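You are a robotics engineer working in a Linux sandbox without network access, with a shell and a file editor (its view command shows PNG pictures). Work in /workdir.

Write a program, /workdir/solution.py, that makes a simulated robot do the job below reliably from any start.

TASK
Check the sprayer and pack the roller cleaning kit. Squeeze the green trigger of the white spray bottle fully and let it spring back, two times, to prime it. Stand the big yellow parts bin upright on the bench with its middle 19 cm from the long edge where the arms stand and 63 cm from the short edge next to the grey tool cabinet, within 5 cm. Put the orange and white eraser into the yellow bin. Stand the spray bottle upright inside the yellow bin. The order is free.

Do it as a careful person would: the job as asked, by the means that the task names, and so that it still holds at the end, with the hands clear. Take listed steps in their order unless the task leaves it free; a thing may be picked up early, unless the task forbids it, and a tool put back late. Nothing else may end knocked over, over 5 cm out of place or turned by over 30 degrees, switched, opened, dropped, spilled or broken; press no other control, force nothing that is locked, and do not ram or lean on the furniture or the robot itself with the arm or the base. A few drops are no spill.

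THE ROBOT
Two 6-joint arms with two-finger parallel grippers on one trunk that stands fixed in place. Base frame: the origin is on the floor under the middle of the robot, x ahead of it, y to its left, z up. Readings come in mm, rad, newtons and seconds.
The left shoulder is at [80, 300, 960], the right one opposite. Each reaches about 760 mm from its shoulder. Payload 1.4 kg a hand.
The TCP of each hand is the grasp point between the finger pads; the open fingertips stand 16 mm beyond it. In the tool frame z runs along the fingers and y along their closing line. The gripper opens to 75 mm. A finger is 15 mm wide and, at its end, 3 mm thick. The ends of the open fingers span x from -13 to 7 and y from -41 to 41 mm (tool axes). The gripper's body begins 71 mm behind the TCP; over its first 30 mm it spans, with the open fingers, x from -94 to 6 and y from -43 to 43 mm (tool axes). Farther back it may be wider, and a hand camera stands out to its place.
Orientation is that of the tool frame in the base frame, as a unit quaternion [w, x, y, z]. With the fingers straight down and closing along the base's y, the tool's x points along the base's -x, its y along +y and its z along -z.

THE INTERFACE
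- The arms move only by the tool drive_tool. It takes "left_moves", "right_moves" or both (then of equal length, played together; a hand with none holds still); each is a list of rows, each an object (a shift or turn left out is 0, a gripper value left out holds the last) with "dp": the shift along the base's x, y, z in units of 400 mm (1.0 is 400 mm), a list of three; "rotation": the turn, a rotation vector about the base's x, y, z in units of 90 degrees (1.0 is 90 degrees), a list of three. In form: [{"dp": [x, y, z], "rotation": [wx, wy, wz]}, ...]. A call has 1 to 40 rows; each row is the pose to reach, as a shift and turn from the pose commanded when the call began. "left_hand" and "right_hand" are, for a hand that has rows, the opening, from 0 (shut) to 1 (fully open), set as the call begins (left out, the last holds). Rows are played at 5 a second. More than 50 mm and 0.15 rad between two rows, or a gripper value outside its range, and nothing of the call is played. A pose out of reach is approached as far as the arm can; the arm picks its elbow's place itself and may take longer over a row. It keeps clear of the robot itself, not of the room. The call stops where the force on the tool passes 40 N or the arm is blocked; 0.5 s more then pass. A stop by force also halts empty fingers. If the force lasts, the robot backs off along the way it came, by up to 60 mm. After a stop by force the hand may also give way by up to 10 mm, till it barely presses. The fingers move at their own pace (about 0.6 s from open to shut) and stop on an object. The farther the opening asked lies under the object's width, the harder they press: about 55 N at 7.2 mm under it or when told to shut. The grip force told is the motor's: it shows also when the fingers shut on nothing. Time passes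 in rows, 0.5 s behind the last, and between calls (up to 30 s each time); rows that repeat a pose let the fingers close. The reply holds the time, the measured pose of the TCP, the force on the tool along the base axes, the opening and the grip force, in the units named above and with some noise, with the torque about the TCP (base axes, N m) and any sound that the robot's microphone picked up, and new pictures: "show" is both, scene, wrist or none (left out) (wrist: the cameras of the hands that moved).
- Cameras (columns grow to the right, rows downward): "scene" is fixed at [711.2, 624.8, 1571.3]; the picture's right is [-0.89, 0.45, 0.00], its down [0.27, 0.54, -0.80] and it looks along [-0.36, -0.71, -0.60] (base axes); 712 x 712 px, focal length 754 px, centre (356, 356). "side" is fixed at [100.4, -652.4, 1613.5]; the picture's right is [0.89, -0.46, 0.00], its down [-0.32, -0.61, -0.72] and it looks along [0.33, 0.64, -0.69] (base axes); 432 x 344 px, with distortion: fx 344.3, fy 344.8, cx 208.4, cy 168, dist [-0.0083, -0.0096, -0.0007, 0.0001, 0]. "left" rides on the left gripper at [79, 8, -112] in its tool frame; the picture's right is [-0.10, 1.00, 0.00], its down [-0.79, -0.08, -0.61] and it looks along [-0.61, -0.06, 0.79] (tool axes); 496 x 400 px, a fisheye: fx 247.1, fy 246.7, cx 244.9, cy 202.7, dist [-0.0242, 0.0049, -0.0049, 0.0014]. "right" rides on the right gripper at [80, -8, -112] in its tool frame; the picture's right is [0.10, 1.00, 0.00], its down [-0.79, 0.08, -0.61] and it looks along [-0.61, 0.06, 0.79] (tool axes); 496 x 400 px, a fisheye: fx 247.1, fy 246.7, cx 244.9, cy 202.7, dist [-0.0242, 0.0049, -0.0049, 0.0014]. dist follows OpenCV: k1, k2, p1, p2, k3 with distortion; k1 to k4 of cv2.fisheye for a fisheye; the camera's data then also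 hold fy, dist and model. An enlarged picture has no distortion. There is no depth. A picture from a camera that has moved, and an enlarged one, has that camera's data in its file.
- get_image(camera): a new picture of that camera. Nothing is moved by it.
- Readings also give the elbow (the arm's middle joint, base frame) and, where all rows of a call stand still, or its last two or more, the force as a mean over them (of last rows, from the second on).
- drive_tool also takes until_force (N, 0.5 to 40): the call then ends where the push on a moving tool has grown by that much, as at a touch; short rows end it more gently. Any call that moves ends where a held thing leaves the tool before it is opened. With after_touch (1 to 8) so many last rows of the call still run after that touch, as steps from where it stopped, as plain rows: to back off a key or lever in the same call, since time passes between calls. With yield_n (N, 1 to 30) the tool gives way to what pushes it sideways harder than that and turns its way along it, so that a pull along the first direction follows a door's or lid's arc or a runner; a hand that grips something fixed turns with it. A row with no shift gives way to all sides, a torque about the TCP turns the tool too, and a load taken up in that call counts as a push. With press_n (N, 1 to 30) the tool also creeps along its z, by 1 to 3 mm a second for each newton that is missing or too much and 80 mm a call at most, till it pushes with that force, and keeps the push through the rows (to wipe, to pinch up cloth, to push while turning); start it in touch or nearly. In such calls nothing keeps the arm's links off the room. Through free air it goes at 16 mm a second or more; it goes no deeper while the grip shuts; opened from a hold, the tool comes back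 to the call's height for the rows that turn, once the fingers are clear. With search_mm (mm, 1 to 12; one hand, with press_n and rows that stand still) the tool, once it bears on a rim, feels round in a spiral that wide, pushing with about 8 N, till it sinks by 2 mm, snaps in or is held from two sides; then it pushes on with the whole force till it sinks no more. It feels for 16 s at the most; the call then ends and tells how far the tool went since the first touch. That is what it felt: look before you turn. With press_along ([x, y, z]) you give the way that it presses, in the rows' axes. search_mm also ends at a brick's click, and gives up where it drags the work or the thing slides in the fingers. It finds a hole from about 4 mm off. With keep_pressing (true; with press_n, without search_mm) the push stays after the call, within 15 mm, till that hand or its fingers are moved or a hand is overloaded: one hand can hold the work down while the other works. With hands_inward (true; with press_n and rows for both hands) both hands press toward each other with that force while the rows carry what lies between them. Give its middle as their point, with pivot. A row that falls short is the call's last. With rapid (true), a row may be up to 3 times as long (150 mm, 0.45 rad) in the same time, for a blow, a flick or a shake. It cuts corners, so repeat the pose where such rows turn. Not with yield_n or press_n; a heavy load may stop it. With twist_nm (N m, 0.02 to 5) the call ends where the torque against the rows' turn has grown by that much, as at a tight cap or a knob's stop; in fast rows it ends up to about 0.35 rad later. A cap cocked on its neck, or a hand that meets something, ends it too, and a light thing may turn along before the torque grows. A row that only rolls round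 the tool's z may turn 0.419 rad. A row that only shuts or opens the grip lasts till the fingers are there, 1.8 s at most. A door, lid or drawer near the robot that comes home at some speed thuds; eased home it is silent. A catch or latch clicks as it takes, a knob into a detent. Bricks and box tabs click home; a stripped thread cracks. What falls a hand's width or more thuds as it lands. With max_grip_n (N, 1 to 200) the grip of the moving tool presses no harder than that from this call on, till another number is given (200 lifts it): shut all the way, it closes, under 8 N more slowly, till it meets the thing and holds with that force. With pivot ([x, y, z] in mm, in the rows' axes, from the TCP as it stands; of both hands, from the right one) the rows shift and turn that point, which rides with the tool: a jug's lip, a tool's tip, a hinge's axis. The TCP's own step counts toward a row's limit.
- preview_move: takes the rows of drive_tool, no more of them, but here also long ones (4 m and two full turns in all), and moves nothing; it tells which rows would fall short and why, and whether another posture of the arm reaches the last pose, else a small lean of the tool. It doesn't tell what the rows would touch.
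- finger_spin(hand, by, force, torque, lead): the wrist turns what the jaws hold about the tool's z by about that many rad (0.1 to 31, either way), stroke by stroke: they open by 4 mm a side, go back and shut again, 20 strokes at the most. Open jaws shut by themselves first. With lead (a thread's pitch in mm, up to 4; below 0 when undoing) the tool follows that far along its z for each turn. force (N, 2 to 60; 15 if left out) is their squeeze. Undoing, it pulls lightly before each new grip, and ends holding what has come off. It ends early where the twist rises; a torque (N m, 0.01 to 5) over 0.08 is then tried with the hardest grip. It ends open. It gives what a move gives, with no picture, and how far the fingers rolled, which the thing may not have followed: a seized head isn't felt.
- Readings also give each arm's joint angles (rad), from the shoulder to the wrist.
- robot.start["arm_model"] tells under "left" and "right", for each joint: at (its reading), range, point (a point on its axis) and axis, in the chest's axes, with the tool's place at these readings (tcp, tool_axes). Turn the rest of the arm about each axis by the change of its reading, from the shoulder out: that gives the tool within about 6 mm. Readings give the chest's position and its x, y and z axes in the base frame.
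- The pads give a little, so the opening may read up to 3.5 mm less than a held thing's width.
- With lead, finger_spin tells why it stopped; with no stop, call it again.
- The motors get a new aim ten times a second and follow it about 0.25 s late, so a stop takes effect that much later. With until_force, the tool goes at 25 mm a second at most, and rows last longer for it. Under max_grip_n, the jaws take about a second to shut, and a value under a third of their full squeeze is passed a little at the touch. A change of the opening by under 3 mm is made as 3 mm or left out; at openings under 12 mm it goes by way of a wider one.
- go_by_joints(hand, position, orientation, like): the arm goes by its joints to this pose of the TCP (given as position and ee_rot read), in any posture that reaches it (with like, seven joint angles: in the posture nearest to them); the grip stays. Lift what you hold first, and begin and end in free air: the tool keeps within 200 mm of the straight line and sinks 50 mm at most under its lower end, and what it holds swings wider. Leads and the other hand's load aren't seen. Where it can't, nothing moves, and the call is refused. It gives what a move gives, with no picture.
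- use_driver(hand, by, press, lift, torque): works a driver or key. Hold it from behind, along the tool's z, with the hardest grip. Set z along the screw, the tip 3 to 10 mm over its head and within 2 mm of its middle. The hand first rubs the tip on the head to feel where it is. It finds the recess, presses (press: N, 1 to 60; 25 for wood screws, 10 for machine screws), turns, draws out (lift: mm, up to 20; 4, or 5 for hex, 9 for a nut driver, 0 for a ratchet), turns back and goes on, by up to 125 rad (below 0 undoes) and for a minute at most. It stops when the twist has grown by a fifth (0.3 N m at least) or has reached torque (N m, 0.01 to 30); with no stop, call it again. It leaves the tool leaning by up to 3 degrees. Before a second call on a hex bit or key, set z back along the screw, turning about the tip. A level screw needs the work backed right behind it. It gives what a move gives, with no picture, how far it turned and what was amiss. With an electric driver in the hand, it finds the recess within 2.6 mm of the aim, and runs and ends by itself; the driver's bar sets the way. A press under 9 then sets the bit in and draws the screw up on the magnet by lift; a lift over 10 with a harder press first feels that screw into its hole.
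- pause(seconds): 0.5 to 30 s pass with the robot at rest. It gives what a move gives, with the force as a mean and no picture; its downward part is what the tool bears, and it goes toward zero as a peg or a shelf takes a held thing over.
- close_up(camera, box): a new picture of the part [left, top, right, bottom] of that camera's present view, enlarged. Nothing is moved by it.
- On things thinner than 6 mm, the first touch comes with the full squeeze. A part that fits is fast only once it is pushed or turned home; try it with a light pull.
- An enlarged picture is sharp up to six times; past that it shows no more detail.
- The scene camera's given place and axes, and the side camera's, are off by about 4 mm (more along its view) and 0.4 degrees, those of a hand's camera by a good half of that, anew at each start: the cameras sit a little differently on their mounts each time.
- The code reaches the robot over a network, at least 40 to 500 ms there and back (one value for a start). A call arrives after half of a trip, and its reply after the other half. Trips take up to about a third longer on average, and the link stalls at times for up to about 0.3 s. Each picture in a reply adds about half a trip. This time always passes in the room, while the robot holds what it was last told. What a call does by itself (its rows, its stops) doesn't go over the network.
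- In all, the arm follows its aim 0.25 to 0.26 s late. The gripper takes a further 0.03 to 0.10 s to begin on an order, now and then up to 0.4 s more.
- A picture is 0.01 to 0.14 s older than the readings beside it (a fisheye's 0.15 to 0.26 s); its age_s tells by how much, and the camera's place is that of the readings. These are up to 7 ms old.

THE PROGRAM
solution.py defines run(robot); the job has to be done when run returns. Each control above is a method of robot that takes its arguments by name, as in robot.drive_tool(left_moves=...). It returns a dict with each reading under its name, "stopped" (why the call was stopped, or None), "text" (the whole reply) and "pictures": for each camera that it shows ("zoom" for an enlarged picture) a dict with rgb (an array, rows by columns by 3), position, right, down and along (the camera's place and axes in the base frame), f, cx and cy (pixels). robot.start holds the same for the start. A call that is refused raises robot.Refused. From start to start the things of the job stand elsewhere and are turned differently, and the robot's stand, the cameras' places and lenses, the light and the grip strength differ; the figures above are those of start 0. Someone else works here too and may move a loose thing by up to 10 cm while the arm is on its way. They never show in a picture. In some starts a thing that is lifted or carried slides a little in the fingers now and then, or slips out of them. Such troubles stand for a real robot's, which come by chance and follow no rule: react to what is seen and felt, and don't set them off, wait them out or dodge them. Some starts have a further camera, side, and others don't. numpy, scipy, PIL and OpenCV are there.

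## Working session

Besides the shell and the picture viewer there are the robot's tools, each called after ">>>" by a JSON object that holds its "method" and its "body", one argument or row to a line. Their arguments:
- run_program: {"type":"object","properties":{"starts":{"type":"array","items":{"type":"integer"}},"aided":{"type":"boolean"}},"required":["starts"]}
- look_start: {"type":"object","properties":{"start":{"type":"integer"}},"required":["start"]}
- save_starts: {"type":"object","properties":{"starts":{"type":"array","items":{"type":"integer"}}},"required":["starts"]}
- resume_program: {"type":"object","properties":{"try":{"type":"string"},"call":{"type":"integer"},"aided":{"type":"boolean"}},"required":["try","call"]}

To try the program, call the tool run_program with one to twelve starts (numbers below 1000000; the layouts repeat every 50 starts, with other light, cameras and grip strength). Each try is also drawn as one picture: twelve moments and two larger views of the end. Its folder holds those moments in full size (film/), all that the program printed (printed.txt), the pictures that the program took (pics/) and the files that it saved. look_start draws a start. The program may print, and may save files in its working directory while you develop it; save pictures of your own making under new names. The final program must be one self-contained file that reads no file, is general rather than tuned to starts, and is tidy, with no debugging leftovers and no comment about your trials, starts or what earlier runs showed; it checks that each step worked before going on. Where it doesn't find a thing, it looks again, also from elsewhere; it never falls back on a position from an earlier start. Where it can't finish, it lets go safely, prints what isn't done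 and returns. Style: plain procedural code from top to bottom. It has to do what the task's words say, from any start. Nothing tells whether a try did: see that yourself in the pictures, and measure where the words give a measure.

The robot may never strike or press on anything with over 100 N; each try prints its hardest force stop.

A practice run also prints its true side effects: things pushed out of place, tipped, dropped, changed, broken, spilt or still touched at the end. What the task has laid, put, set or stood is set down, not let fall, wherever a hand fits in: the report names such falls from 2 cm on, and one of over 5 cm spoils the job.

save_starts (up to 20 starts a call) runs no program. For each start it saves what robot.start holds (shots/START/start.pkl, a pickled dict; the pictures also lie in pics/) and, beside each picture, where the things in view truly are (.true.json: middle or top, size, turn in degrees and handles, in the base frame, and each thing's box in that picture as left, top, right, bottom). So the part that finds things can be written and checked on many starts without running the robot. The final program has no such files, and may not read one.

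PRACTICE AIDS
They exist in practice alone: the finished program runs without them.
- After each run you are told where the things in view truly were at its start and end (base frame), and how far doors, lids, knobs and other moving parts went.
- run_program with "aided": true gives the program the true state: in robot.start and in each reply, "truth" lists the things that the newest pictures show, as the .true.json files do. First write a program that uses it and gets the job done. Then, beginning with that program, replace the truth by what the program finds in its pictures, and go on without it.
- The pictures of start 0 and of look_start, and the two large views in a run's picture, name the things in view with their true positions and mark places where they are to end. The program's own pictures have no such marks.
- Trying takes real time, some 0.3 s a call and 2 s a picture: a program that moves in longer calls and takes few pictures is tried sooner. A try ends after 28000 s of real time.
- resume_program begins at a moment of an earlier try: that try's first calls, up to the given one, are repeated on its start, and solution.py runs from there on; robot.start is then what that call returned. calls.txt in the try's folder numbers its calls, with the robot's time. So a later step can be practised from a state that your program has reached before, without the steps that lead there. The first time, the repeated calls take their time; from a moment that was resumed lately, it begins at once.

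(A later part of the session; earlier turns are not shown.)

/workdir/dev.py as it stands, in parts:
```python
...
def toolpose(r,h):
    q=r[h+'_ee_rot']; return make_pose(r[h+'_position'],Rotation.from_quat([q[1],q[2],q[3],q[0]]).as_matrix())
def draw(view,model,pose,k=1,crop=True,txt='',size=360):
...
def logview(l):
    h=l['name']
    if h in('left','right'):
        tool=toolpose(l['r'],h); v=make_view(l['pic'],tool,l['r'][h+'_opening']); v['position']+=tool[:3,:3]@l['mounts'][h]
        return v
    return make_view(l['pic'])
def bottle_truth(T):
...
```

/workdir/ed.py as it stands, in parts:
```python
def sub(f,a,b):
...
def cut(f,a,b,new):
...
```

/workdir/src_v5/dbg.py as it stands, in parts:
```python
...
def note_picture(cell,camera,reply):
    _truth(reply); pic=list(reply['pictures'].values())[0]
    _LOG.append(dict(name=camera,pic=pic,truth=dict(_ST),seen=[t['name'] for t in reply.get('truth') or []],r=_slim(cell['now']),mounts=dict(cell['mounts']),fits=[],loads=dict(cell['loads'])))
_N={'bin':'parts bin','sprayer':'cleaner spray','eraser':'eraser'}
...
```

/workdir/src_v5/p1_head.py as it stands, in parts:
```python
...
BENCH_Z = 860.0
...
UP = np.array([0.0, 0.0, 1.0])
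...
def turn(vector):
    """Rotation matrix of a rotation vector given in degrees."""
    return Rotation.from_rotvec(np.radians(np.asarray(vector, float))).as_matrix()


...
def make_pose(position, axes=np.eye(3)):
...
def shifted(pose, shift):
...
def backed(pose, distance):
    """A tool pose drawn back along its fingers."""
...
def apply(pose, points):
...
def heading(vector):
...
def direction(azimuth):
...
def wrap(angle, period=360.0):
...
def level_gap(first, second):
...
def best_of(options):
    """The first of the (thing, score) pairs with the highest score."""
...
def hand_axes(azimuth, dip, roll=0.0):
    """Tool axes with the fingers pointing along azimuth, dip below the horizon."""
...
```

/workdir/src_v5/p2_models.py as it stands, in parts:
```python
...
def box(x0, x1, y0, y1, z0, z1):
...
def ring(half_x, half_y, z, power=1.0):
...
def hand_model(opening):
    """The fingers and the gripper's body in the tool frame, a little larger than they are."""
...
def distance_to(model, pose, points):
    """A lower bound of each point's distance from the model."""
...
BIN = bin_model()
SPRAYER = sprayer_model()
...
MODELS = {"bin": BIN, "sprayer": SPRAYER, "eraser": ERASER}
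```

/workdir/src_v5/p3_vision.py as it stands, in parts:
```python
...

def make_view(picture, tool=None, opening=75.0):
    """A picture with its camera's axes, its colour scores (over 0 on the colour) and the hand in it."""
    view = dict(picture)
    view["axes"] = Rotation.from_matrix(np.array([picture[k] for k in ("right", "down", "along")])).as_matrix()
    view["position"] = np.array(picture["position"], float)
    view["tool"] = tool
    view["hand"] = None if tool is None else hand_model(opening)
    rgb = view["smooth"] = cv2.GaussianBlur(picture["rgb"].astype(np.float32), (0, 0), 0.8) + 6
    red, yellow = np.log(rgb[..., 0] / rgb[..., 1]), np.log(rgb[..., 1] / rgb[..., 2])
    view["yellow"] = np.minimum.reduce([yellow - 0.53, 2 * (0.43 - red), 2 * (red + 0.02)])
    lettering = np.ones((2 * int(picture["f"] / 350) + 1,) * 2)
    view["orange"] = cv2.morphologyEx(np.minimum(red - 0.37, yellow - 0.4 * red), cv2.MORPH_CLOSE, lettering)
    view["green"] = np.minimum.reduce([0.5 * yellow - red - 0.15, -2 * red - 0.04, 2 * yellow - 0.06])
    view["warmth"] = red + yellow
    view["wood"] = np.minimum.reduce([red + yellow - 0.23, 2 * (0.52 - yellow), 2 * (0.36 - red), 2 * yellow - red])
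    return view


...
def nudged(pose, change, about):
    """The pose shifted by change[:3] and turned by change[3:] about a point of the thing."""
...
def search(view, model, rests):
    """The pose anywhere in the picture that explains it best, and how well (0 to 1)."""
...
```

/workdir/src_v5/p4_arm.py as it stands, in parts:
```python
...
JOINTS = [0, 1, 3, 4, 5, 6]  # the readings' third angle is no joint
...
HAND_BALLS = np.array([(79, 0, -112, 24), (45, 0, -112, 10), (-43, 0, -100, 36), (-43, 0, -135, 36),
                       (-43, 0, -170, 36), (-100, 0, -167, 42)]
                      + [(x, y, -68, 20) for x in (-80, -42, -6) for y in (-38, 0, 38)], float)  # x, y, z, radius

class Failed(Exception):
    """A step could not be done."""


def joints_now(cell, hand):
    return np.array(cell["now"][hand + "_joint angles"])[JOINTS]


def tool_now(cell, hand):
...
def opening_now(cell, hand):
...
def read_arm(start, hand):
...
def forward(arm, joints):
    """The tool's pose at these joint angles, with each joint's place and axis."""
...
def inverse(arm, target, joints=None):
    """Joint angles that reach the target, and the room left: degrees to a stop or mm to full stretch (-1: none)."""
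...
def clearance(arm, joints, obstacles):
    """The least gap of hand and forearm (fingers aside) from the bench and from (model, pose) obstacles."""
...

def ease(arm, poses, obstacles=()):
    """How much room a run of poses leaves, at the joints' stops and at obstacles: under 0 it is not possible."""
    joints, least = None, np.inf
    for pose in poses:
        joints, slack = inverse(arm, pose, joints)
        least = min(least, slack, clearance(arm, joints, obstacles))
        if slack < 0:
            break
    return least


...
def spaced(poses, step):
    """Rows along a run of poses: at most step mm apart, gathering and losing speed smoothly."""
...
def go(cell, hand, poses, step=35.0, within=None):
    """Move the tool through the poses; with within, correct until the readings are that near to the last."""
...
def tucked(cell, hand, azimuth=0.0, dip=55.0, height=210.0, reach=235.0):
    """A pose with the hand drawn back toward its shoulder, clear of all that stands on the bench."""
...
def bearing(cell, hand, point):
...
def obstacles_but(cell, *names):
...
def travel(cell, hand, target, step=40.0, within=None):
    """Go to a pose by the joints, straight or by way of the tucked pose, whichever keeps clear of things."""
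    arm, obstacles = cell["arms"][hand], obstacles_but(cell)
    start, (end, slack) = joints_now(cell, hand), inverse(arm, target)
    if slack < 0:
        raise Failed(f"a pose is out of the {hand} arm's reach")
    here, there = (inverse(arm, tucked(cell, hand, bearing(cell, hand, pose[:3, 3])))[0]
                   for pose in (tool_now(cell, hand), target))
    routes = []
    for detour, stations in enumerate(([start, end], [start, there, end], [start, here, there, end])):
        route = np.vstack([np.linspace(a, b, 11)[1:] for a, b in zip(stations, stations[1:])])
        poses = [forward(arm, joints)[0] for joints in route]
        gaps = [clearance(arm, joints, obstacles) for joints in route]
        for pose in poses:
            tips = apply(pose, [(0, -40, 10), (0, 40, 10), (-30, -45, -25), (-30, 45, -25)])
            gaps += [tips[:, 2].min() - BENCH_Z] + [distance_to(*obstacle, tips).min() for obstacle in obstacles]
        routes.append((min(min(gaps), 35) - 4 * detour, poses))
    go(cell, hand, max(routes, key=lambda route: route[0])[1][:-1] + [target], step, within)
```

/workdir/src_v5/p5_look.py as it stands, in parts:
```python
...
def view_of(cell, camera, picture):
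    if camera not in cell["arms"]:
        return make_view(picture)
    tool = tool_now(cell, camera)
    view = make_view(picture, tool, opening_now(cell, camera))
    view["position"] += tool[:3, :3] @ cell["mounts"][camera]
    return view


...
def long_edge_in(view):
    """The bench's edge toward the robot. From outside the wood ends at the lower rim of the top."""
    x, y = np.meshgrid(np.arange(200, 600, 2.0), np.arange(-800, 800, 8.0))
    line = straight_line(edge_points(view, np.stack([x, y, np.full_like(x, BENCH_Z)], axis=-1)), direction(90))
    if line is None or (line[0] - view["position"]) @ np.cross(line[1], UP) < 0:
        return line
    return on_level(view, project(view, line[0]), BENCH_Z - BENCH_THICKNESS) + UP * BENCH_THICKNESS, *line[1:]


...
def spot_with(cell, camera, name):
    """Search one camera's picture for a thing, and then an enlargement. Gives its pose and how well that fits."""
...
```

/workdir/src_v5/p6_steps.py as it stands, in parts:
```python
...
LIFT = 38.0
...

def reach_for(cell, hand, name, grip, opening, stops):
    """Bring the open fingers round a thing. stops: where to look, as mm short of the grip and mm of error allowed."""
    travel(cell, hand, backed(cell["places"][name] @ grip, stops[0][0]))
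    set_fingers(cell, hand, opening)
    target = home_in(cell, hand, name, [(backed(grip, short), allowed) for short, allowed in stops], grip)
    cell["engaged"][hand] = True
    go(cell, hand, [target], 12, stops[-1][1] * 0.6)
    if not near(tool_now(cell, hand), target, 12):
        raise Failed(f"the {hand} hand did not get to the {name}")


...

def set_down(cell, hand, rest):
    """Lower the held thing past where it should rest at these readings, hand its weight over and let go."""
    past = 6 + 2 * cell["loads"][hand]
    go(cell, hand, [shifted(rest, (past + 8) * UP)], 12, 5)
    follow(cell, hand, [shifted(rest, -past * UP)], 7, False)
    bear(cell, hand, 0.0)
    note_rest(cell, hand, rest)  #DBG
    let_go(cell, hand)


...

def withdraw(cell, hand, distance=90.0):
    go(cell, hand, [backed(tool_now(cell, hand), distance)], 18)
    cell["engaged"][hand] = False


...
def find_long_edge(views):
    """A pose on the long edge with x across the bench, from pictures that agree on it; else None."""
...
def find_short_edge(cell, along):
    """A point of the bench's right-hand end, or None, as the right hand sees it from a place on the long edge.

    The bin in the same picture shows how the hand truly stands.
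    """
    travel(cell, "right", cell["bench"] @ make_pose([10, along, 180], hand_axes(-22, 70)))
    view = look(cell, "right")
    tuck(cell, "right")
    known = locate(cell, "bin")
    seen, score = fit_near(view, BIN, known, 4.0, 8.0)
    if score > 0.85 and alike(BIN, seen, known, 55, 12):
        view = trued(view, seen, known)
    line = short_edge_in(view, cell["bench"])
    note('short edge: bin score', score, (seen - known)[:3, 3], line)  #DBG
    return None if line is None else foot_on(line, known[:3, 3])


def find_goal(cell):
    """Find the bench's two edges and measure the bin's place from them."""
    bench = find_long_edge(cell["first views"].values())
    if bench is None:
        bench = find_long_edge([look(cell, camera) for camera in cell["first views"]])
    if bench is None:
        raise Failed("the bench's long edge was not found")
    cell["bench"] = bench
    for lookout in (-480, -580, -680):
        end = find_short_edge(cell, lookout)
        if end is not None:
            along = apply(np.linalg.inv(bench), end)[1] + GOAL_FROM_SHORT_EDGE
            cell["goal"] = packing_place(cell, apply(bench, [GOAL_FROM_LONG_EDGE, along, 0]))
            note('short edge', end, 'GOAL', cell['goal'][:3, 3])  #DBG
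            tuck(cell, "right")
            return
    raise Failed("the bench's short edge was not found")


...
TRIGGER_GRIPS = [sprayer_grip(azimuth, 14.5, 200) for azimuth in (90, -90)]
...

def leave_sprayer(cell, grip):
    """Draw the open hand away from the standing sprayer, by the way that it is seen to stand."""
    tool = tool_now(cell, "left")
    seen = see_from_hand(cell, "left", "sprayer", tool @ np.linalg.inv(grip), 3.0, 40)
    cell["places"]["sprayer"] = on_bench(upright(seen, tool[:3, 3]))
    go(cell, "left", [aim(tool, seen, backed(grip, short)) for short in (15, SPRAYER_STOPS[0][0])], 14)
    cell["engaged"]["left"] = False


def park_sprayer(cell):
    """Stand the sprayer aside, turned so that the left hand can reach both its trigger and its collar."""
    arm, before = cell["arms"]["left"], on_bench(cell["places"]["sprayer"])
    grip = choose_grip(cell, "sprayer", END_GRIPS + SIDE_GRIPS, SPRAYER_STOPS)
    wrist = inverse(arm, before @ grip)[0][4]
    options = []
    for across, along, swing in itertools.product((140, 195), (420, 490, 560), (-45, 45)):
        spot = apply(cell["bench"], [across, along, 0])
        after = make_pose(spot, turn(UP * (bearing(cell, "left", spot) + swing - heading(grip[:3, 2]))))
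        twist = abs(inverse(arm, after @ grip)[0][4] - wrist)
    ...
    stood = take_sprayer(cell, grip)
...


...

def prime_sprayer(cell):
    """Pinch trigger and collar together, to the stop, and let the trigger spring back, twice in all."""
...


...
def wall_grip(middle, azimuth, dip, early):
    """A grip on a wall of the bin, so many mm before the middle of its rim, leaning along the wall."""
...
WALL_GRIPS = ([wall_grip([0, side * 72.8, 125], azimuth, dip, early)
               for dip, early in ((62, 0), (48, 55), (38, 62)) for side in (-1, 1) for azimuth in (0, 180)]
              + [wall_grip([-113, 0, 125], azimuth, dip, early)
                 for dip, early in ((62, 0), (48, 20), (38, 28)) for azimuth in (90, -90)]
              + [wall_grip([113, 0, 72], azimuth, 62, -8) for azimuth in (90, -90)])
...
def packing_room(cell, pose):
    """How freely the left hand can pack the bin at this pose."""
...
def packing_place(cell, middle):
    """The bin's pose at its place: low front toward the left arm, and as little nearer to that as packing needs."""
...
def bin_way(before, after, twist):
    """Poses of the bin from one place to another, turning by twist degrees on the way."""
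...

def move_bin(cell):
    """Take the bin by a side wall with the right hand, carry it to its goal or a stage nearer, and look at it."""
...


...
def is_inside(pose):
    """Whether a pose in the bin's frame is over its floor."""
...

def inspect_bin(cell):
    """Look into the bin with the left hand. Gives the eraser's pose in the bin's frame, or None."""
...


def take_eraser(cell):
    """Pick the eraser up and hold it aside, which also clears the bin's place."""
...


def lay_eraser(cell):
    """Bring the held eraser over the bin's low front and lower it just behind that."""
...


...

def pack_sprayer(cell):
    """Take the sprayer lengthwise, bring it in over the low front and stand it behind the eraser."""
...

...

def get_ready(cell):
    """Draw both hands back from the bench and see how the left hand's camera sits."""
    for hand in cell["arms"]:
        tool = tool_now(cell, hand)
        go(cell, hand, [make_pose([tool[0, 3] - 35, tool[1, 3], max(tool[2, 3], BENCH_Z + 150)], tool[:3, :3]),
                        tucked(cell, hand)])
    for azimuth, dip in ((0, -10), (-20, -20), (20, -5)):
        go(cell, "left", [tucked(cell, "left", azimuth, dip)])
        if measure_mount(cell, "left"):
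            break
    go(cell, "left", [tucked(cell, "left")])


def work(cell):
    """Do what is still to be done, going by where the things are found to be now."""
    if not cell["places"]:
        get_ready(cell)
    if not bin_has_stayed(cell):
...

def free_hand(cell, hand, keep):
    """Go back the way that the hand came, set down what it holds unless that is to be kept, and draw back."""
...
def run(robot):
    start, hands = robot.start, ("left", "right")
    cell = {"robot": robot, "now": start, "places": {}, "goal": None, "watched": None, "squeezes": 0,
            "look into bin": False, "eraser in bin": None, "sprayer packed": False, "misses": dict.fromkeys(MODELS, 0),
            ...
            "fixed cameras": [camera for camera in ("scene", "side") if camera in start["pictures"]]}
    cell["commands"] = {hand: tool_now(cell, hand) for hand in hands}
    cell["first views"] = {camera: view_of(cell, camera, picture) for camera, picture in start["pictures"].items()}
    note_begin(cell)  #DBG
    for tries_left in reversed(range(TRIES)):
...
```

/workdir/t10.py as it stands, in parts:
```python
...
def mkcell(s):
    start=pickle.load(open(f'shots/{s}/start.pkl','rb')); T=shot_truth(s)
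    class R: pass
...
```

View /workdir/v/a.png

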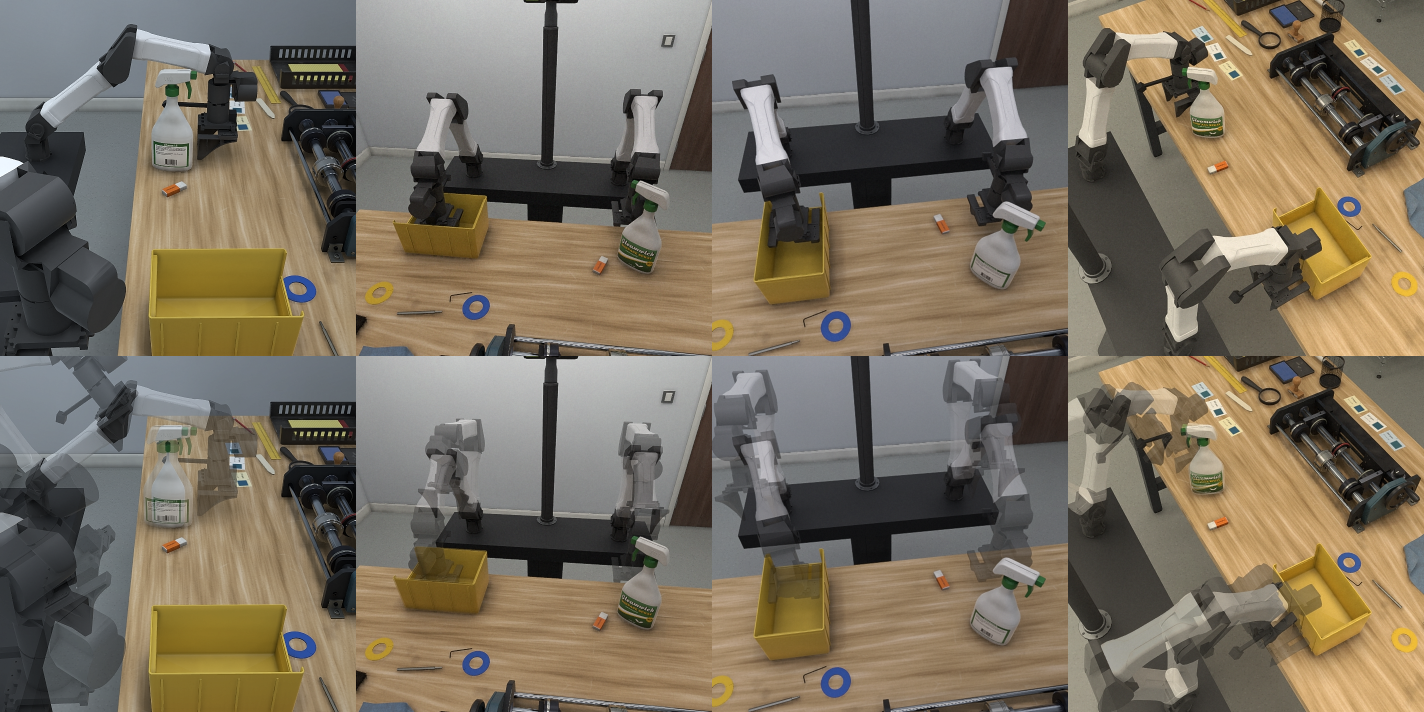

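```bash
cd /workdir && cat ed.py && grep -n 'DBG' src/p*.py | cut -c1-170
```

```text
def sub(f,a,b):
    f='/workdir/src/'+f; s=open(f).read(); assert s.count(a)==1,(f,a,s.count(a)); open(f,'w').write(s.replace(a,b))
def cut(f,a,b,new):
    f='/workdir/src/'+f; s=open(f).read(); assert s.count(a)==1,(f,a,s.count(a)); i=s.index(a); j=len(s) if b is None else s.index(b,i+1); open(f,'w').write(s[:i]+new+s[j:])
src/p4_arm.py:129:            note('OUT OF REACH', [v for k, v in cell["now"].items() if "out of reach" in k])  #DBG
src/p4_arm.py:130:        note_move(cell, hand, moves[-1])  #DBG
src/p4_arm.py:142:    cell["target"] = poses[-1]  #DBG
src/p4_arm.py:157:    cell["target"] = tool_now(cell, hand)  #DBG
src/p4_arm.py:165:    note_move(cell, hand, None)  #DBG
src/p5_look.py:15:    note_picture(cell, camera, reply)  #DBG
src/p5_look.py:31:    note_picture(cell, camera, reply)  #DBG
src/p5_look.py:57:    note('mount', offset)  #DBG
src/p5_look.py:126:    note_fit(cell, name, view, pose, score)  #DBG
src/p5_look.py:172:    note_fit(cell, name, view, pose, score)  #DBG
src/p5_look.py:202:            note('  home_in', allowed, 'off', (np.linalg.inv(tool) @ target)[:3, 3], turn_vector((np.linalg.inv(tool) @ target)[:3, :3]))  #DBG
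src/p6_steps.py:15:    note('easiest', name, best[1], None if best[0] is None else (best[0][:3, 3], best[0][:3, 2]))  #DBG
src/p6_steps.py:73:    note_rest(cell, hand, rest)  #DBG
src/p6_steps.py:137:    note('short edge: bin score', score, (seen - known)[:3, 3], line)  #DBG
src/p6_steps.py:154:            note('short edge', end, 'GOAL', cell['goal'][:3, 3])  #DBG
src/p6_steps.py:187:    note_seat(cell, grip)  #DBG
src/p6_steps.py:189:    note_seat(cell, grip)  #DBG
src/p6_steps.py:215:    note('park at', after[:3, 3], heading(after[:3, 0]), [round(o[0]) for o in options])  #DBG
src/p6_steps.py:219:    note_seat(cell, grip)  #DBG
src/p6_steps.py:229:    note('trigger', [round(float(f), 2) for f in scores.values()], _ST.get('cleaner spray trigger', {}).get('now'))  #DBG
src/p6_steps.py:244:        trigger_pulled(cell, grip)  #DBG
src/p6_steps.py:308:    note('nearer', nearer, middle)  #DBG
src/p6_steps.py:335:            note('bin plan', [k for k, g in enumerate(WALL_GRIPS) if g is grip], way[-1][:3, 3], heading(way[0][:3, 0]), heading(way[-1][:3, 0]), ease
src/p6_steps.py:402:    note_fit(cell, 'eraser', view, eraser, score)  #DBG
src/p6_steps.py:407:    note('eraser in bin frame raw', inside[:3, 3], heading(inside[:3, 0]))  #DBG
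src/p6_steps.py:409:    note('eraser in bin frame', inside[:3, 3], heading(inside[:3, 0]), _inbin())  #DBG
src/p6_steps.py:446:    note('free spot', spots[int(np.argmax(gaps))], max(gaps))  #DBG
src/p6_steps.py:467:        note_seat(cell, grip)  #DBG
src/p6_steps.py:469:        note_seat(cell, grip)  #DBG
src/p6_steps.py:524:    note_look(cell)  #DBG
src/p6_steps.py:555:    note_begin(cell)  #DBG
src/p6_steps.py:563:            note('TROUBLE', trouble)  #DBG
src/p6_steps.py:569:                note('TROUBLE in drawing back', trouble)  #DBG
```

```bash
cd /workdir && python3 - <<'E'
from ed import *
cut('p3_vision.py','def make_view(picture','    red, yellow =','''GREY_TINT = np.array([0.963, 1.0, 1.013])  # of the floor and the walls, through a camera without a colour cast


def white_balance(rgb):
    """Channel gains that take a camera's colour cast out. The coolest large part of its picture is the grey room."""
    pixels = cv2.blur(rgb.astype(np.float32), (5, 5)).reshape(-1, 3)
    pixels = pixels[(pixels.min(1) > 40) & (pixels.max(1) < 245)]
    tints = pixels / pixels[:, 1:2]
    warmth = tints[:, 0] / tints[:, 2]
    low, high = np.percentile(warmth, [4, 16])
    return (GREY_TINT / np.median(tints[(warmth >= low) & (warmth <= high)], 0)).astype(np.float32)


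def make_view(picture, gains, tool=None, opening=75.0):
    """A picture with its camera's axes, its colour scores (over 0 on the colour) and the hand in it."""
    view = dict(picture)
    view["axes"] = Rotation.from_matrix(np.array([picture[k] for k in ("right", "down", "along")])).as_matrix()
    view["position"] = np.array(picture["position"], float)
    view["tool"] = tool
    view["hand"] = None if tool is None else hand_model(opening)
    rgb = view["smooth"] = cv2.GaussianBlur(picture["rgb"] * gains, (0, 0), 0.8) + 6
''')
sub('p5_look.py','''        return make_view(picture)
    tool = tool_now(cell, camera)
    view = make_view(picture, tool, opening_now(cell, camera))''','''        return make_view(picture, cell["gains"][camera])
    tool = tool_now(cell, camera)
    view = make_view(picture, cell["gains"][camera], tool, opening_now(cell, camera))''')
sub('p6_steps.py','''    cell["commands"] = {hand: tool_now(cell, hand) for hand in hands}
''','''    cell["commands"] = {hand: tool_now(cell, hand) for hand in hands}
    cell["gains"] = {camera: white_balance(picture["rgb"]) for camera, picture in start["pictures"].items()}
''')
sub('p5_look.py','np.arange(200, 600, 2.0)','np.arange(200, 680, 2.0)')
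# whole-hand gap, way out
sub('p4_arm.py','''

class Failed(Exception):''','''FINGER_POINTS = [(x, side * y, z) for x, y, z in ((0, 40, 10), (5, 48, -25), (-30, 45, -25)) for side in (-1, 1)]


class Failed(Exception):''')
sub('p4_arm.py','''def ease(arm, poses''','''def free_room(arm, joints, obstacles):
    """The same as clearance, with the open fingers."""
    fingers = apply(forward(arm, joints)[0], FINGER_POINTS)
    return min(clearance(arm, joints, obstacles), fingers[:, 2].min() - BENCH_Z,
               *(distance_to(model, pose, fingers).min() for model, pose in obstacles))


def ease(arm, poses''')
cut('p4_arm.py','''        poses = [forward(arm, joints)[0] for joints in route]''',None,'''        room = min(35, *(free_room(arm, joints, obstacles) for joints in route))
        routes.append(([forward(arm, joints)[0] for joints in route[:-1]], room - 4 * detour))
    go(cell, hand, best_of(routes)[0] + [target], step, within)


def way_out(cell, hand):
    """Poses from wherever the hand is to the tucked pose: up, aside and back, by the way that brushes things least."""
    arm, tool, obstacles = cell["arms"][hand], tool_now(cell, hand), obstacles_but(cell)
    azimuth, shoulder = bearing(cell, hand, tool[:3, 3]), make_pose(arm["points"][0])
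    ways = []
    for back, early, late in itertools.product((35, 0, -20), (0, 4, -4), (0, 12, -12, 24, -24)):
        raised = shifted(tool, max(0, BENCH_Z + 150 - tool[2, 3]) * UP - back * direction(azimuth))
        way = [shoulder @ make_pose([0, 0, 0], turn(UP * swing)) @ np.linalg.inv(shoulder) @ raised
               for swing in (early, early + late)]
        way += [tucked(cell, hand, azimuth + early + late), tucked(cell, hand)]
        joints, cost = joints_now(cell, hand), abs(early) + abs(late)
        for pose in spaced([tool] + way, 25):
            joints, slack = inverse(arm, pose, joints)
            cost += np.exp((30 - min(free_room(arm, joints, obstacles), 60 * slack)) / 6)
        ways.append((way, -cost))
    return best_of(ways)[0]
''')
cut('p6_steps.py','def get_ready(cell):','    for azimuth, dip in','''def get_ready(cell):
    """Draw both hands back from the bench, round what stands near them, and see how the left hand's camera sits."""
    for name in ("bin", "sprayer"):
        pose, score = best_of([spot_with(cell, camera, name) for camera in cell["fixed cameras"]] + [(None, 0.4)])
        if pose is not None:
            cell["places"][name] = pose
    for hand in cell["arms"]:
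        go(cell, hand, way_out(cell, hand), 25)
''')
sub('p6_steps.py','''    go(cell, "left", [tucked(cell, "left")])


def work''','''    go(cell, "left", [tucked(cell, "left")])
    cell["ready"] = True


def work''')
sub('p6_steps.py','    if not cell["places"]:\n','    if not cell["ready"]:\n')
sub('p6_steps.py','''"places": {}, "goal": None, "watched": None, "squeezes": 0,''','''"ready": False, "places": {}, "goal": None, "watched": None, "squeezes": 0,''')
# lookouts
sub('p6_steps.py','''    """A point of the bench's right-hand end, or None, as the right hand sees it from a place on the long edge.''','''    """A point of the bench's right-hand end, or None, as the right hand sees it from a place by the long edge.''')
sub('p6_steps.py','''    travel(cell, "right", cell["bench"] @ make_pose([10, along, 180], hand_axes(-22, 70)))
''','''    lookouts = [cell["bench"] @ make_pose([across, along, 180], hand_axes(-22, 70)) for across in range(10, -240, -30)]
    travel(cell, "right", best_of([(pose, min(10, ease(cell["arms"]["right"], [pose]))) for pose in lookouts])[0])
''')
sub('p6_steps.py','(-480, -580, -680)','(-480, -580, -400, -660)')
E
sed -i "s/'mounts':{h:np.zeros(3) for h in hands}}/&/; s/\"mounts\":{h:np.zeros(3) for h in hands}}/\"mounts\":{h:np.zeros(3) for h in hands},'gains':{c:white_balance(p['rgb']) for c,p in start['pictures'].items()}}/" t10.py
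sed -i "s/v=make_view(l\['pic'\],tool/v=make_view(l['pic'],l.get('gains',np.ones(3,np.float32)),tool/; s/return make_view(l\['pic'\])/return make_view(l['pic'],l.get('gains',np.ones(3,np.float32)))/" dev.py
sed -i "s/_LOG.append(dict(name=camera,/_LOG.append(dict(name=camera,gains=cell['gains'][camera],/" src/dbg.py
cat > t43.py <<'E'
from t10 import *
from multiprocessing import Pool
S=sorted(int(d) for d in os.listdir('shots') if d.isdigit())
def one(s):
    cell=mkcell(s); st=cell['robot'].start; V={c:view_of(cell,c,p) for c,p in st['pictures'].items()}
    b=find_long_edge(V.values()); out=dict(s=s,edge=(b[0,3]-cell['edge'],heading(b[:3,0])),gains=cell['gains'])
    for c in('scene','side'):
        for n,m in MODELS.items():
            p,sc=search(V[c],m,[make_pose(UP*860)])
            out[c,n]=(0,999,180) if p is None else (sc,level_gap(p,cell['places'][n]),abs(wrap(heading(p[:3,0])-heading(cell['places'][n][:3,0]))))
    return out
if __name__=='__main__':
    with Pool(2) as p: R=p.map(one,S)
    pickle.dump(R,open('t43.pkl','wb')); np.set_printoptions(precision=3)
    for c in R[0]['gains']: print(c,np.median([r['gains'][c] for r in R],0),end=' ')
    np.set_printoptions(precision=2)
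    E=np.array([r['edge'] for r in R]); print('\nedge',E.mean(0),E.std(0),E.min(0),E.max(0))
    for c in('scene','side'):
        for n in MODELS:
            X=np.array([r[c,n] for r in R]); good=(X[:,1]<25)
            print(c,n,'good',good.sum(),'score p5/50',np.percentile(X[good,0],[5,50]),'gap p50/95',np.percentile(X[good,1],[50,95]),'yaw>25:',[(r['s'],round(r[c,n][0],2)) for r in R if r[c,n][1]<25 and r[c,n][2]>25],'bad',[(r['s'],round(float(r[c,n][0]),2)) for r in R if r[c,n][1]>=25 and (c=='scene' or r[c,n][0]>.35)])
E
export OMP_NUM_THREADS=1 OPENBLAS_NUM_THREADS=1; time python3 t43.py | sed 's/np.float64//g'
```

```text
scene [1.004 1.    0.984] right [0.999 1.    1.005] left [1.001 1.    1.002] side [0.998 1.    0.983] 
edge [3.02 0.01] [3.04 0.46] [-4.75 -1.36] [10.68  1.74]
scene bin good 90 score p5/50 [0.69 0.96] gap p50/95 [ 6.27 13.03] yaw>25: [(13, (0.8)), (61, (0.79))] bad [(204, 0.7)]
scene sprayer good 88 score p5/50 [0.81 0.88] gap p50/95 [ 7.2  18.99] yaw>25: [] bad [(29, 0.75), (80, 0.88), (124, 0.88)]
scene eraser good 91 score p5/50 [0.81 0.89] gap p50/95 [ 7.83 15.91] yaw>25: [] bad []
side bin good 85 score p5/50 [0.68 0.95] gap p50/95 [ 5.09 11.04] yaw>25: [] bad [(10, 0.65), (23, 0.59), (54, 0.65), (58, 0.54), (203, 0.7), (205, 0.57)]
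side sprayer good 90 score p5/50 [0.65 0.79] gap p50/95 [ 5.97 16.94] yaw>25: [(51, (0.66))] bad [(75, 0.75)]
side eraser good 89 score p5/50 [0.63 0.75] gap p50/95 [ 5.74 18.01] yaw>25: [(15, (0.75)), (50, (0.72)), (200, (0.62)), (219, (0.7))] bad [(1, 0.52), (64, 0.6)]
real	2m21.037s
user	4m12.804s
sys	0m6.003s
```

```bash
cd /workdir && python3 - <<'E'
import pickle
R=pickle.load(open('t43.pkl','rb'))
print([(r['s'],[[round(float(x),2) for x in r[c,'sprayer']] for c in('scene','side')]) for r in R if r['s'] in(29,79,129,80,124,24,74,75)])
E
cat > geo.py <<'E'
import dev,sys,inspect,io,contextlib
from t10 import *
from multiprocessing import Pool
dev.note_begin=lambda c:None
STARTS=[pickle.load(open(f'shots/{s}/start.pkl','rb')) for s in range(32) if s!=28]
for st in STARTS: st['pictures']={c:{'rgb':None} for c in st['pictures']}
PTS={n:m['edges'][::3,0] for n,m in MODELS.items()}
PTS['sprayer']=np.vstack([PTS['sprayer'][::4]]+[ring(52,29,z,.8) for z in(0,30,60,100)])
STEPS=('get_ready','find_goal','park_sprayer','prime_sprayer','take_eraser','move_bin','lay_eraser','inspect_bin','pack_sprayer','free_hand')
W={}
def phase():
    f=sys._getframe(); names=[]
    while f: names.append(f.f_code.co_name); f=f.f_back
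    step=next((n for n in names if n in STEPS),'?')
    return step+'.'+next((n for n in('travel','take','set_down','carry','withdraw','leave_sprayer','home_in','reach_for') if n in names),'')
def log(key,v):
    if v<W['worst'].get(key,(999,))[0]: W['worst'][key]=(v,)
def balls(h):
    tool,pts,_=forward(W['arms'][h],W['q'][h])
    return np.vstack([apply(tool,HAND_BALLS[:,:3]),np.linspace(pts[2],pts[3],6),apply(tool,[(0,0,0)])]),np.r_[HAND_BALLS[:,3],[38]*5,46,25]
class Robot:
    class Refused(Exception): pass
    def reply(s,**k):
        r=dict(stopped=None,**k)
        for h in W['q']:
            q=np.zeros(7); q[JOINTS]=W['q'][h]; t=W['tool'][h]; x,y,z,w=Rotation.from_matrix(t[:3,:3]).as_quat()
            r.update({h+'_joint angles':q,h+'_position':t[:3,3],h+'_ee_rot':[w,x,y,z],h+'_opening':W['open'][h]})
        return r
    def drive_tool(s,**k):
        h='left' if 'left_moves' in k else 'right'; o='right' if h=='left' else 'left'; T=W['things']; ph=phase()
        if h+'_hand' in k:
            W['open'][h]=k[h+'_hand']*75
            if W['open'][h]>0: W['held'][h]=None; return s.reply()
            n,g=W['target'][h]
            if any(g is t for t in TRIGGER_GRIPS): W['open'][h]=52; return s.reply(heard='click')
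            W['open'][h]={'bin':2.9,'sprayer':32.7,'eraser':21 if abs(g[1,1])>.5 else 61}[n]; W['held'][h]=(n,np.linalg.inv(W['tool'][h])@T[n]); return s.reply()
        c=W['cmd'][h]
        for m in k[h+'_moves']:
            t=W['cmd'][h]=make_pose(c[:3,3]+400*np.array(m['dp']),turn(90*np.array(m['rotation']))@c[:3,:3])
            held=W['held'][h]
            if held:
                p=t@held[1]; floor=860+3.5*(held[0]!='bin' and is_inside(np.linalg.inv(T['bin'])@p))
                t=shifted(t,UP*max(0,floor-p[2,3])); T[held[0]]=t@held[1]
                if 'set_down' in ph and p[2,3]<862: log((ph,'edge'),p[0,3]-W['edge']-{'bin':70,'sprayer':45,'eraser':20}[held[0]])
            q,sl=inverse(W['arms'][h],t,W['q'][h]); W['q'][h]=q; W['tool'][h]=t; log((ph,'slack'),sl*3 if sl>=0 else -1-np.linalg.norm((forward(W['arms'][h],q)[0]-t)[:3,3]))
            tgt=W['target'][h][0] if ph.split('.')[1]!='travel' and W['target'][h] else None
            fing=apply(t,np.array(FINGER_POINTS)-np.outer(np.sign(np.array(FINGER_POINTS)[:,1]),[0,(75-W['open'][h])/2,0]))
            for n in('bin','sprayer'):
                g=clearance(W['arms'][h],q,[(MODELS[n],T[n])]) if True else 0
                g=(distance_to(MODELS[n],T[n],balls(h)[0][:-1])-balls(h)[1][:-1]).min()
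                if n!=tgt: g=min(g,distance_to(MODELS[n],T[n],fing).min())
                if not(held and held[0]==n): log((ph,'hand-'+n),g)
            if held:
                P=apply(T[held[0]],PTS[held[0]])
                for n in T:
                    if n!=held[0]:
                        Q=P[P[:,2]>872] if n=='bin' and is_inside(np.linalg.inv(T['bin'])@T[held[0]]) else P
                        if len(Q): log((ph,held[0]+'-'+n),min(distance_to(MODELS[n],T[n],Q).min(),999 if n=='bin' else distance_to(MODELS[held[0]],T[held[0]],apply(T[n],PTS[n])).min()))
                B,R=balls(o); log((ph,held[0]+'-otherarm'),(distance_to(MODELS[held[0]],T[held[0]],B)-R).min())
            (A,Ra),(B,Rb)=balls(h),balls(o); log((ph,'arms'),(np.linalg.norm(A[:,None]-B,axis=2)-Ra[:,None]-Rb).min())
        return s.reply()
name_of=lambda m:[n for n in MODELS if MODELS[n] is m][0]
dev.braced=lambda a,p,l:p; dev.DROOP=0.; dev.white_balance=lambda r:1; dev.view_of=lambda *a:None
dev.look=lambda cell,c,*a:{'position':apply(W['tool'].get(c,np.eye(4)),[79,0,-112]),'tool':W['tool'].get(c)}; dev.look_closely=dev.look
dev.spot_with=lambda cell,c,n:(nudged(W['things'][n],np.r_[W['rng'].normal(0,4,2),0,0,0,W['rng'].normal(0,2)],np.zeros(3)),.95)
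dev.fit_near=lambda v,m,*a:(W['things'][name_of(m)],.95); dev.search=dev.fit_near
dev.find_long_edge=lambda v:make_pose([W['edge']+W['rng'].normal(3,3),0,860]); dev.trued=lambda v,*a:v; dev.measure_mount=lambda *a:True; dev.trigger_pulled=lambda *a:0
dev.short_edge_in=lambda v,b:(np.array([500,W['sy']-850+W['rng'].normal(-4,7),860.]),np.array([1.,0,0]),30)
_reach=dev.reach_for
def _r(cell,h,n,g,*a): W['target'][h]=(n,g); W['count'][n]=W['count'].get(n,0)+1; return _reach(cell,h,n,g,*a)
dev.reach_for=_r
STANDS=[(460,100),(460,150),(460,200),(460,250),(510,100),(510,150),(510,200),(510,250),(560,150),(560,200),(560,250),(560,300),(610,250),(610,300)]
def one(seed):
    r=np.random.default_rng(seed); W.clear(); st=STARTS[r.integers(len(STARTS))]; arms={h:read_arm(st,h) for h in('left','right')}
    q={h:np.array(st[h+'_joint angles'])[JOINTS] for h in arms}
    if seed<0 or seed>=100000:
        c=mkcell(seed-100000); st=STARTS[seed-100000-(seed>100028)]; arms=c['arms']; q={h:np.array(st[h+'_joint angles'])[JOINTS] for h in arms}
        sx,sy=c['true']+[-60,220]; T=c['places']
    else:
      sx,sy=STANDS[seed%len(STANDS)]
      def P(x,y,yaw): return make_pose([sx+x,sy+y,860],turn(UP*yaw))
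      while True:
        b=P(r.uniform(-55,85),r.uniform(-545,-305),r.choice([0,90,180,270])+r.uniform(-4,4)); s=P(r.uniform(-45,130),r.uniform(-45,230),r.uniform(0,360)); e=P(r.uniform(-112,55),r.uniform(-115,155),r.uniform(0,360))
        T={'bin':b,'sprayer':s,'eraser':e}; D=lambda p,y:np.hypot(p[0,3]-80,p[1,3]-y)
        if level_gap(s,e)>85 and apply(b,box(-116,116,-74,74,0,1))[:,0].min()>sx-155 and distance_to(BIN,b,[e[:3,3]]).min()>40 and distance_to(BIN,b,[s[:3,3]]).min()>60 and D(s,300)<590 and D(e,300)<575 and D(b,-300)<545 and all(free_room(arms[h],q[h],[(BIN,b),(SPRAYER,s)])>4 for h in arms): break
    W.update(rng=r,arms=arms,q=q,things=dict(T),edge=sx-130,sy=sy,worst={},count={},open=dict.fromkeys(arms,75.),held=dict.fromkeys(arms),target=dict.fromkeys(arms))
    W['tool']={h:forward(arms[h],q[h])[0] for h in arms}; W['cmd']=dict(W['tool'])
    first=min(free_room(arms[h],q[h],[(BIN,T['bin']),(SPRAYER,T['sprayer'])]) for h in arms)
    rb=Robot(); rb.start={**st,**rb.reply()}; out=io.StringIO()
    with contextlib.redirect_stdout(out): dev.run(rb)
    return dict(seed=seed,stand=(int(sx),int(sy)),T=T,out=out.getvalue(),worst=W['worst'],count=W['count'],first=first,miss=np.linalg.norm(W['things']['bin'][:2,3]-[sx+60,sy-220]))
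def desc(r): return '%d %s '%(r['seed'],r['stand'])+' '.join('%s(%.0f,%.0f,%.0f)'%(n[0],*p[:2,3],heading(p[:3,0])) for n,p in r['T'].items())
def report(R,lim=12):
    for r in R:
        if not r['out'].startswith('Done'): print(desc(r),sorted(set(l[:60] for l in r['out'].splitlines())))
    print('miss max by stand',{s:round(max(r['miss'] for r in R if r['stand']==s)) for s in sorted({r['stand'] for r in R})})
    for n in MODELS: print(n,'grips',np.bincount([r['count'].get(n,0) for r in R]),end=' ')
    print()
    for k in sorted({k for r in R for k in r['worst']}):
        V=sorted((r['worst'][k][0],r['seed'],r['stand']) for r in R if k in r['worst'])
        if V[0][0]<lim: print(*k,'n<%d: %d/%d med %.0f:'%(lim,sum(v[0]<lim for v in V),len(V),V[len(V)//2][0]),' '.join('%.0f@%d%s'%(v[0],v[1]%100000,str(v[2]).replace(' ','')) for v in V[:3] if v[0]<lim))
if __name__=='__main__':
    seeds=[100000+s for s in range(32) if s!=28] if sys.argv[1]=='real' else range(int(sys.argv[1]),int(sys.argv[2]))
    with Pool(2) as p: R=p.map(one,seeds,1)
    pickle.dump(R,open('geo_%s.pkl'%sys.argv[1],'wb')); report(R)
E
export OMP_NUM_THREADS=1 OPENBLAS_NUM_THREADS=1; time python3 geo.py real 2>&1 | tail -50
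```

```text
[(24, [[0.92, 9.17, 0.5], [0.78, 13.22, 1.74]]), (29, [[0.75, 26.64, 0.35], [0.81, 2.94, 1.34]]), (74, [[0.88, 7.13, 1.15], [0.82, 1.72, 1.5]]), (75, [[0.86, 18.3, 2.21], [0.75, 66.53, 8.13]]), (79, [[0.79, 14.7, 0.21], [0.7, 10.29, 1.32]]), (80, [[0.88, 25.41, 0.83], [0.84, 6.12, 2.22]]), (124, [[0.88, 27.58, 0.26], [0.83, 2.93, 1.6]]), (129, [[0.77, 4.29, 0.08], [0.79, 2.39, 0.68]])]
100020 (610, 250) b(576,-207,-2) s(591,281,180) e(627,194,-24) ['Not done: stand the bin at its place, put the eraser into th', 'Trouble: the bin could not be stood at its place.']
miss max by stand {(460, 150): 14, (460, 200): 11, (510, 100): 15, (510, 150): 12, (510, 200): 7, (610, 250): 133}
bin grips [ 0 17 13  0  0  0  0  0  0  0  0  0  0  0  0  0  0  0  0  0  0  0  0  0  0  0  0  0  0  0  0  0  0  0  0  0  0  0  0  0  1] sprayer grips [ 0  0  1 30] eraser grips [ 0 31] 
get_ready. hand-bin n<12: 12/31 med 15: 1@2(510,100) 5@26(510,150) 5@18(510,200)
get_ready. hand-sprayer n<12: 4/31 med 42: 1@20(610,250) 2@24(460,150) 9@19(460,200)
get_ready. slack n<12: 31/31 med 5: -75@24(460,150) 1@15(460,150) 1@16(460,150)
lay_eraser.set_down eraser-bin n<12: 30/30 med 11: 11@18(510,200) 11@0(460,150) 11@4(460,150)
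lay_eraser.set_down hand-bin n<12: 30/30 med 2: 2@31(460,200) 2@19(460,200) 2@27(460,200)
lay_eraser.withdraw hand-bin n<12: 30/30 med -1: -1@31(460,200) -1@27(460,200) -1@19(460,200)
move_bin.reach_for hand-bin n<12: 20/31 med 11: 6@11(510,150) 7@17(510,200) 7@27(460,200)
move_bin.travel slack n<12: 14/31 med 13: 5@10(510,150) 6@19(460,200) 7@1(510,150)
move_bin.withdraw hand-bin n<12: 11/31 med 15: 9@15(460,150) 9@31(460,200) 9@27(460,200)
move_bin.withdraw slack n<12: 16/31 med 12: 2@10(510,150) 4@1(510,150) 4@19(460,200)
pack_sprayer.leave_sprayer hand-sprayer n<12: 15/30 med 21: 0@25(460,200) 0@0(460,150) 0@16(460,150)
pack_sprayer.reach_for hand-sprayer n<12: 15/30 med 17: -4@16(460,150) -4@4(460,150) -4@15(460,150)
park_sprayer.leave_sprayer hand-sprayer n<12: 10/31 med 21: 0@16(460,150) 0@4(460,150) 0@29(460,150)
park_sprayer.reach_for hand-sprayer n<12: 10/31 med 17: -4@29(460,150) -4@12(510,150) -4@10(510,150)
real	1m7.795s
user	2m8.994s
sys	0m0.312s
```

```bash
cd /workdir && cat > t44.py <<'E'
from t10 import *
cell=mkcell(20); arm=cell['arms']['right']
G={f'side{side:+d} az{az} dip{dip} e{early}':wall_grip([0,side*72.8,125],az,dip,early) for side in(1,) for az in(180,) for dip,early in((62,0),(48,55),(38,62),(38,30),(38,0),(30,70),(30,30),(22,75))}
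G.update({f'front dip{dip} e{e}':wall_grip([113,0,72],-90,dip,e) for dip,e in((62,-8),(55,-20),(48,-35))})
G.update({f'back dip{dip} e{e}':wall_grip([-113,0,125],-90,dip,e) for dip,e in((38,28),(30,34),(22,40))})
for mid in([670,30],[620,-20],[620,80]):
  goal=packing_place(cell,np.array([*mid,860.])); ends=[goal@make_pose([0,0,0],turn(UP*s)) for s in(-24,-12,0,12,24,36)]
  print(mid,goal[:2,3],'pack',[round(packing_room(cell,e)) for e in ends])
  for n,g in G.items():
    r=[round(ease(arm,[backed(e@g,70),e@g,shifted(e@g,LIFT*UP)])) for e in ends]
    if max(r)>0: print('  ',n,r,'own gap',round((distance_to(BIN,np.eye(4),apply(g,HAND_BALLS[:,:3]))-HAND_BALLS[:,3]).min()))
print(arm['points'],np.degrees(arm['range']))
import pickle
print([(r['seed']%100,round(r['first']),round(min(r['worst']['get_ready.','hand-bin'][0],r['worst']['get_ready.','hand-sprayer'][0]))) for r in pickle.load(open('geo_real.pkl','rb')) if min(r['worst']['get_ready.','hand-bin'][0],r['worst']['get_ready.','hand-sprayer'][0])<12])
E
python3 t44.py
```

```text
[670, 30] [649.9  38.9] pack [7, 20, 25, 21, 9, -1]
   side+1 az180 dip38 e62 [-1, -1, -1, 19, 39, 44] own gap 11
   side+1 az180 dip38 e30 [-1, -1, -1, 2, 16, 18] own gap 11
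   side+1 az180 dip30 e70 [-1, -1, 8, 41, 55, 71] own gap 2
   side+1 az180 dip30 e30 [-1, -1, -1, 31, 48, 51] own gap 2
   side+1 az180 dip22 e75 [-1, -1, 23, 34, 50, 51] own gap 14
   back dip22 e40 [32, -1, -1, -1, -1, -1] own gap 21
[620, -20] [614.8 -17. ] pack [7, 20, 31, 27, 15, -1]
   side+1 az180 dip48 e55 [-1, -1, -1, 23, 38, 43] own gap 21
   side+1 az180 dip38 e62 [-1, -1, 14, 41, 56, 65] own gap 11
   side+1 az180 dip38 e30 [-1, -1, 14, 43, 56, 62] own gap 11
   side+1 az180 dip38 e0 [-1, -1, 7, 30, 42, 44] own gap 8
   side+1 az180 dip30 e70 [-1, -1, 21, 37, 50, 62] own gap 2
   side+1 az180 dip30 e30 [-1, -1, 30, 40, 53, 69] own gap 2
   side+1 az180 dip22 e75 [-1, -1, 21, 29, 44, 50] own gap 14
   front dip55 e-20 [-1, -1, 1, 8, 8, -1] own gap 6
   front dip48 e-35 [-1, 4, 18, 24, 22, 8] own gap 0
   back dip38 e28 [18, -1, -1, -1, -1, -1] own gap 11
   back dip30 e34 [56, 16, -1, -1, -1, -1] own gap 8
   back dip22 e40 [51, 46, 1, -1, -1, -1] own gap 21
[620, 80] [614.4  82.2] pack [7, 20, 32, 31, 35, 17]
   side+1 az180 dip48 e55 [-1, -1, -1, -1, -1, 1] own gap 21
   side+1 az180 dip38 e62 [-1, -1, -1, 19, 42, 50] own gap 11
   side+1 az180 dip38 e30 [-1, -1, -1, 3, 20, 24] own gap 11
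   side+1 az180 dip30 e70 [-1, -1, 4, 39, 52, 68] own gap 2
   side+1 az180 dip30 e30 [-1, -1, -1, 32, 52, 58] own gap 2
   side+1 az180 dip22 e75 [-1, -1, 22, 31, 47, 51] own gap 14
   back dip30 e34 [10, -1, -1, -1, -1, -1] own gap 8
   back dip22 e40 [45, 3, -1, -1, -1, -1] own gap 21
[[  59.8 -300.   919. ]
 [  79.8 -300.   959.9]
 [ 116.  -300.  1221.4]
 [ 349.1 -300.2 1125. ]
 [ 389.  -300.3 1051.2]
 [ 349.7 -300.  1015.7]] [[-148.  173.]
 [ -88.  118.]
 [   2.  175.]
 [ -88.   88.]
 [   2.  178.]
 [-118.  118.]]
[(0, 9, 11), (1, 9, 11), (2, -1, 1), (6, 9, 11), (7, 9, 11), (9, 8, 10), (15, 8, 9), (17, 7, 10), (18, 3, 5), (19, 14, 9), (20, -3, 1), (24, 1, 2), (25, 2, 9), (26, 3, 5), (27, 6, 6), (31, 6, 6)]
```

```bash
cd /workdir && cat > t45.py <<'E'
from geo import *
n=[0]
def nt(*a):
    if a[0] in('bin plan','TROUBLE','park at','nearer') and n[0]<12: n[0]+=1; print(*a,file=sys.stderr)
dev.note=nt
r=one(int(sys.argv[1])); print(r['out'][:200]); print({k:round(v[0]) for k,v in r['worst'].items() if v[0]<15})
E
python3 t45.py 100020; python3 - <<'E'
from t10 import *
cell=mkcell(20); arm=cell['arms']['right']; g=WALL_GRIPS[11]; print(g[:3,3],g[:3,2])
end=cell['goal']@make_pose([0,0,0],turn(UP*12))
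for st in (make_pose([600,-76,860],turn(UP*170)),make_pose([600,-76,860],turn(UP*185))):
    print([round(ease(arm,[backed(st@g,80),st@g]))],[round(ease(arm,[shifted(p@g,LIFT*UP)])) for p in bin_way(st,end,wrap(heading(end[:3,0])-heading(st[:3,0])))], round(ease(arm,[backed(st@g,80),st@g],[(SPRAYER,cell['places']['sprayer'])])))
E
```

```text
Trouble: the bin could not be stood at its place.
Trouble: the bin could not be stood at its place.
Trouble: the bin could not be stood at its place.
Trouble: the bin could not be stood at its place.

{('get_ready.', 'slack'): 5, ('get_ready.', 'hand-sprayer'): 1, ('park_sprayer.reach_for', 'hand-sprayer'): -4, ('park_sprayer.leave_sprayer', 'hand-sprayer'): 0, ('move_bin.travel', 'slack'): 8, ('move_bin.reach_for', 'hand-bin'): 11, ('move_bin.withdraw', 'slack'): 4, ('move_bin.withdraw', 'hand-bin'): 15}
[ 74.6  72.8 109.9] [-0.8  0.  -0.6]
[55] [59, 58, 56, 53, 49, 36, 18] 55
[67] [68, 66, 63, 59, 54, 41, 18] 67nearer 22 [670.  30. 860.]
nearer 26 [672.5  21.9 860. ]
park at [622.5 490.  860. ] -116.34309042356243 [0, 0, 9, 9, 8, 9, 0, 0, 9, 9, 8, 9]
bin plan [6] [598.8 -82.4 860. ] -4.184155530915747 80.58569520224171 6.301053093195907
bin plan [17] [598.8 -82.4 860. ] 80.58569520224175 125.58569520224168 40.21014599583424
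bin plan [17] [598.8 -82.4 860. ] 125.58569520224185 125.58569520224168 40.21014599583435
bin plan [17] [598.8 -82.4 860. ] 125.58569520224178 125.58569520224168 40.210145995834125
TROUBLE the bin could not be stood at its place
bin plan [17] [598.8 -82.4 860. ] 126.13298769793911 125.58569520224168 34.10719349709376
bin plan [17] [598.8 -82.4 860. ] 125.5856952022417 125.5856952022417 40.21014599583401
bin plan [17] [598.8 -82.4 860. ] 125.58569520224178 125.58569520224168 40.210145995834125
bin plan [17] [598.8 -82.4 860. ] 125.58569520224191 125.58569520224168 40.21014599583407
```

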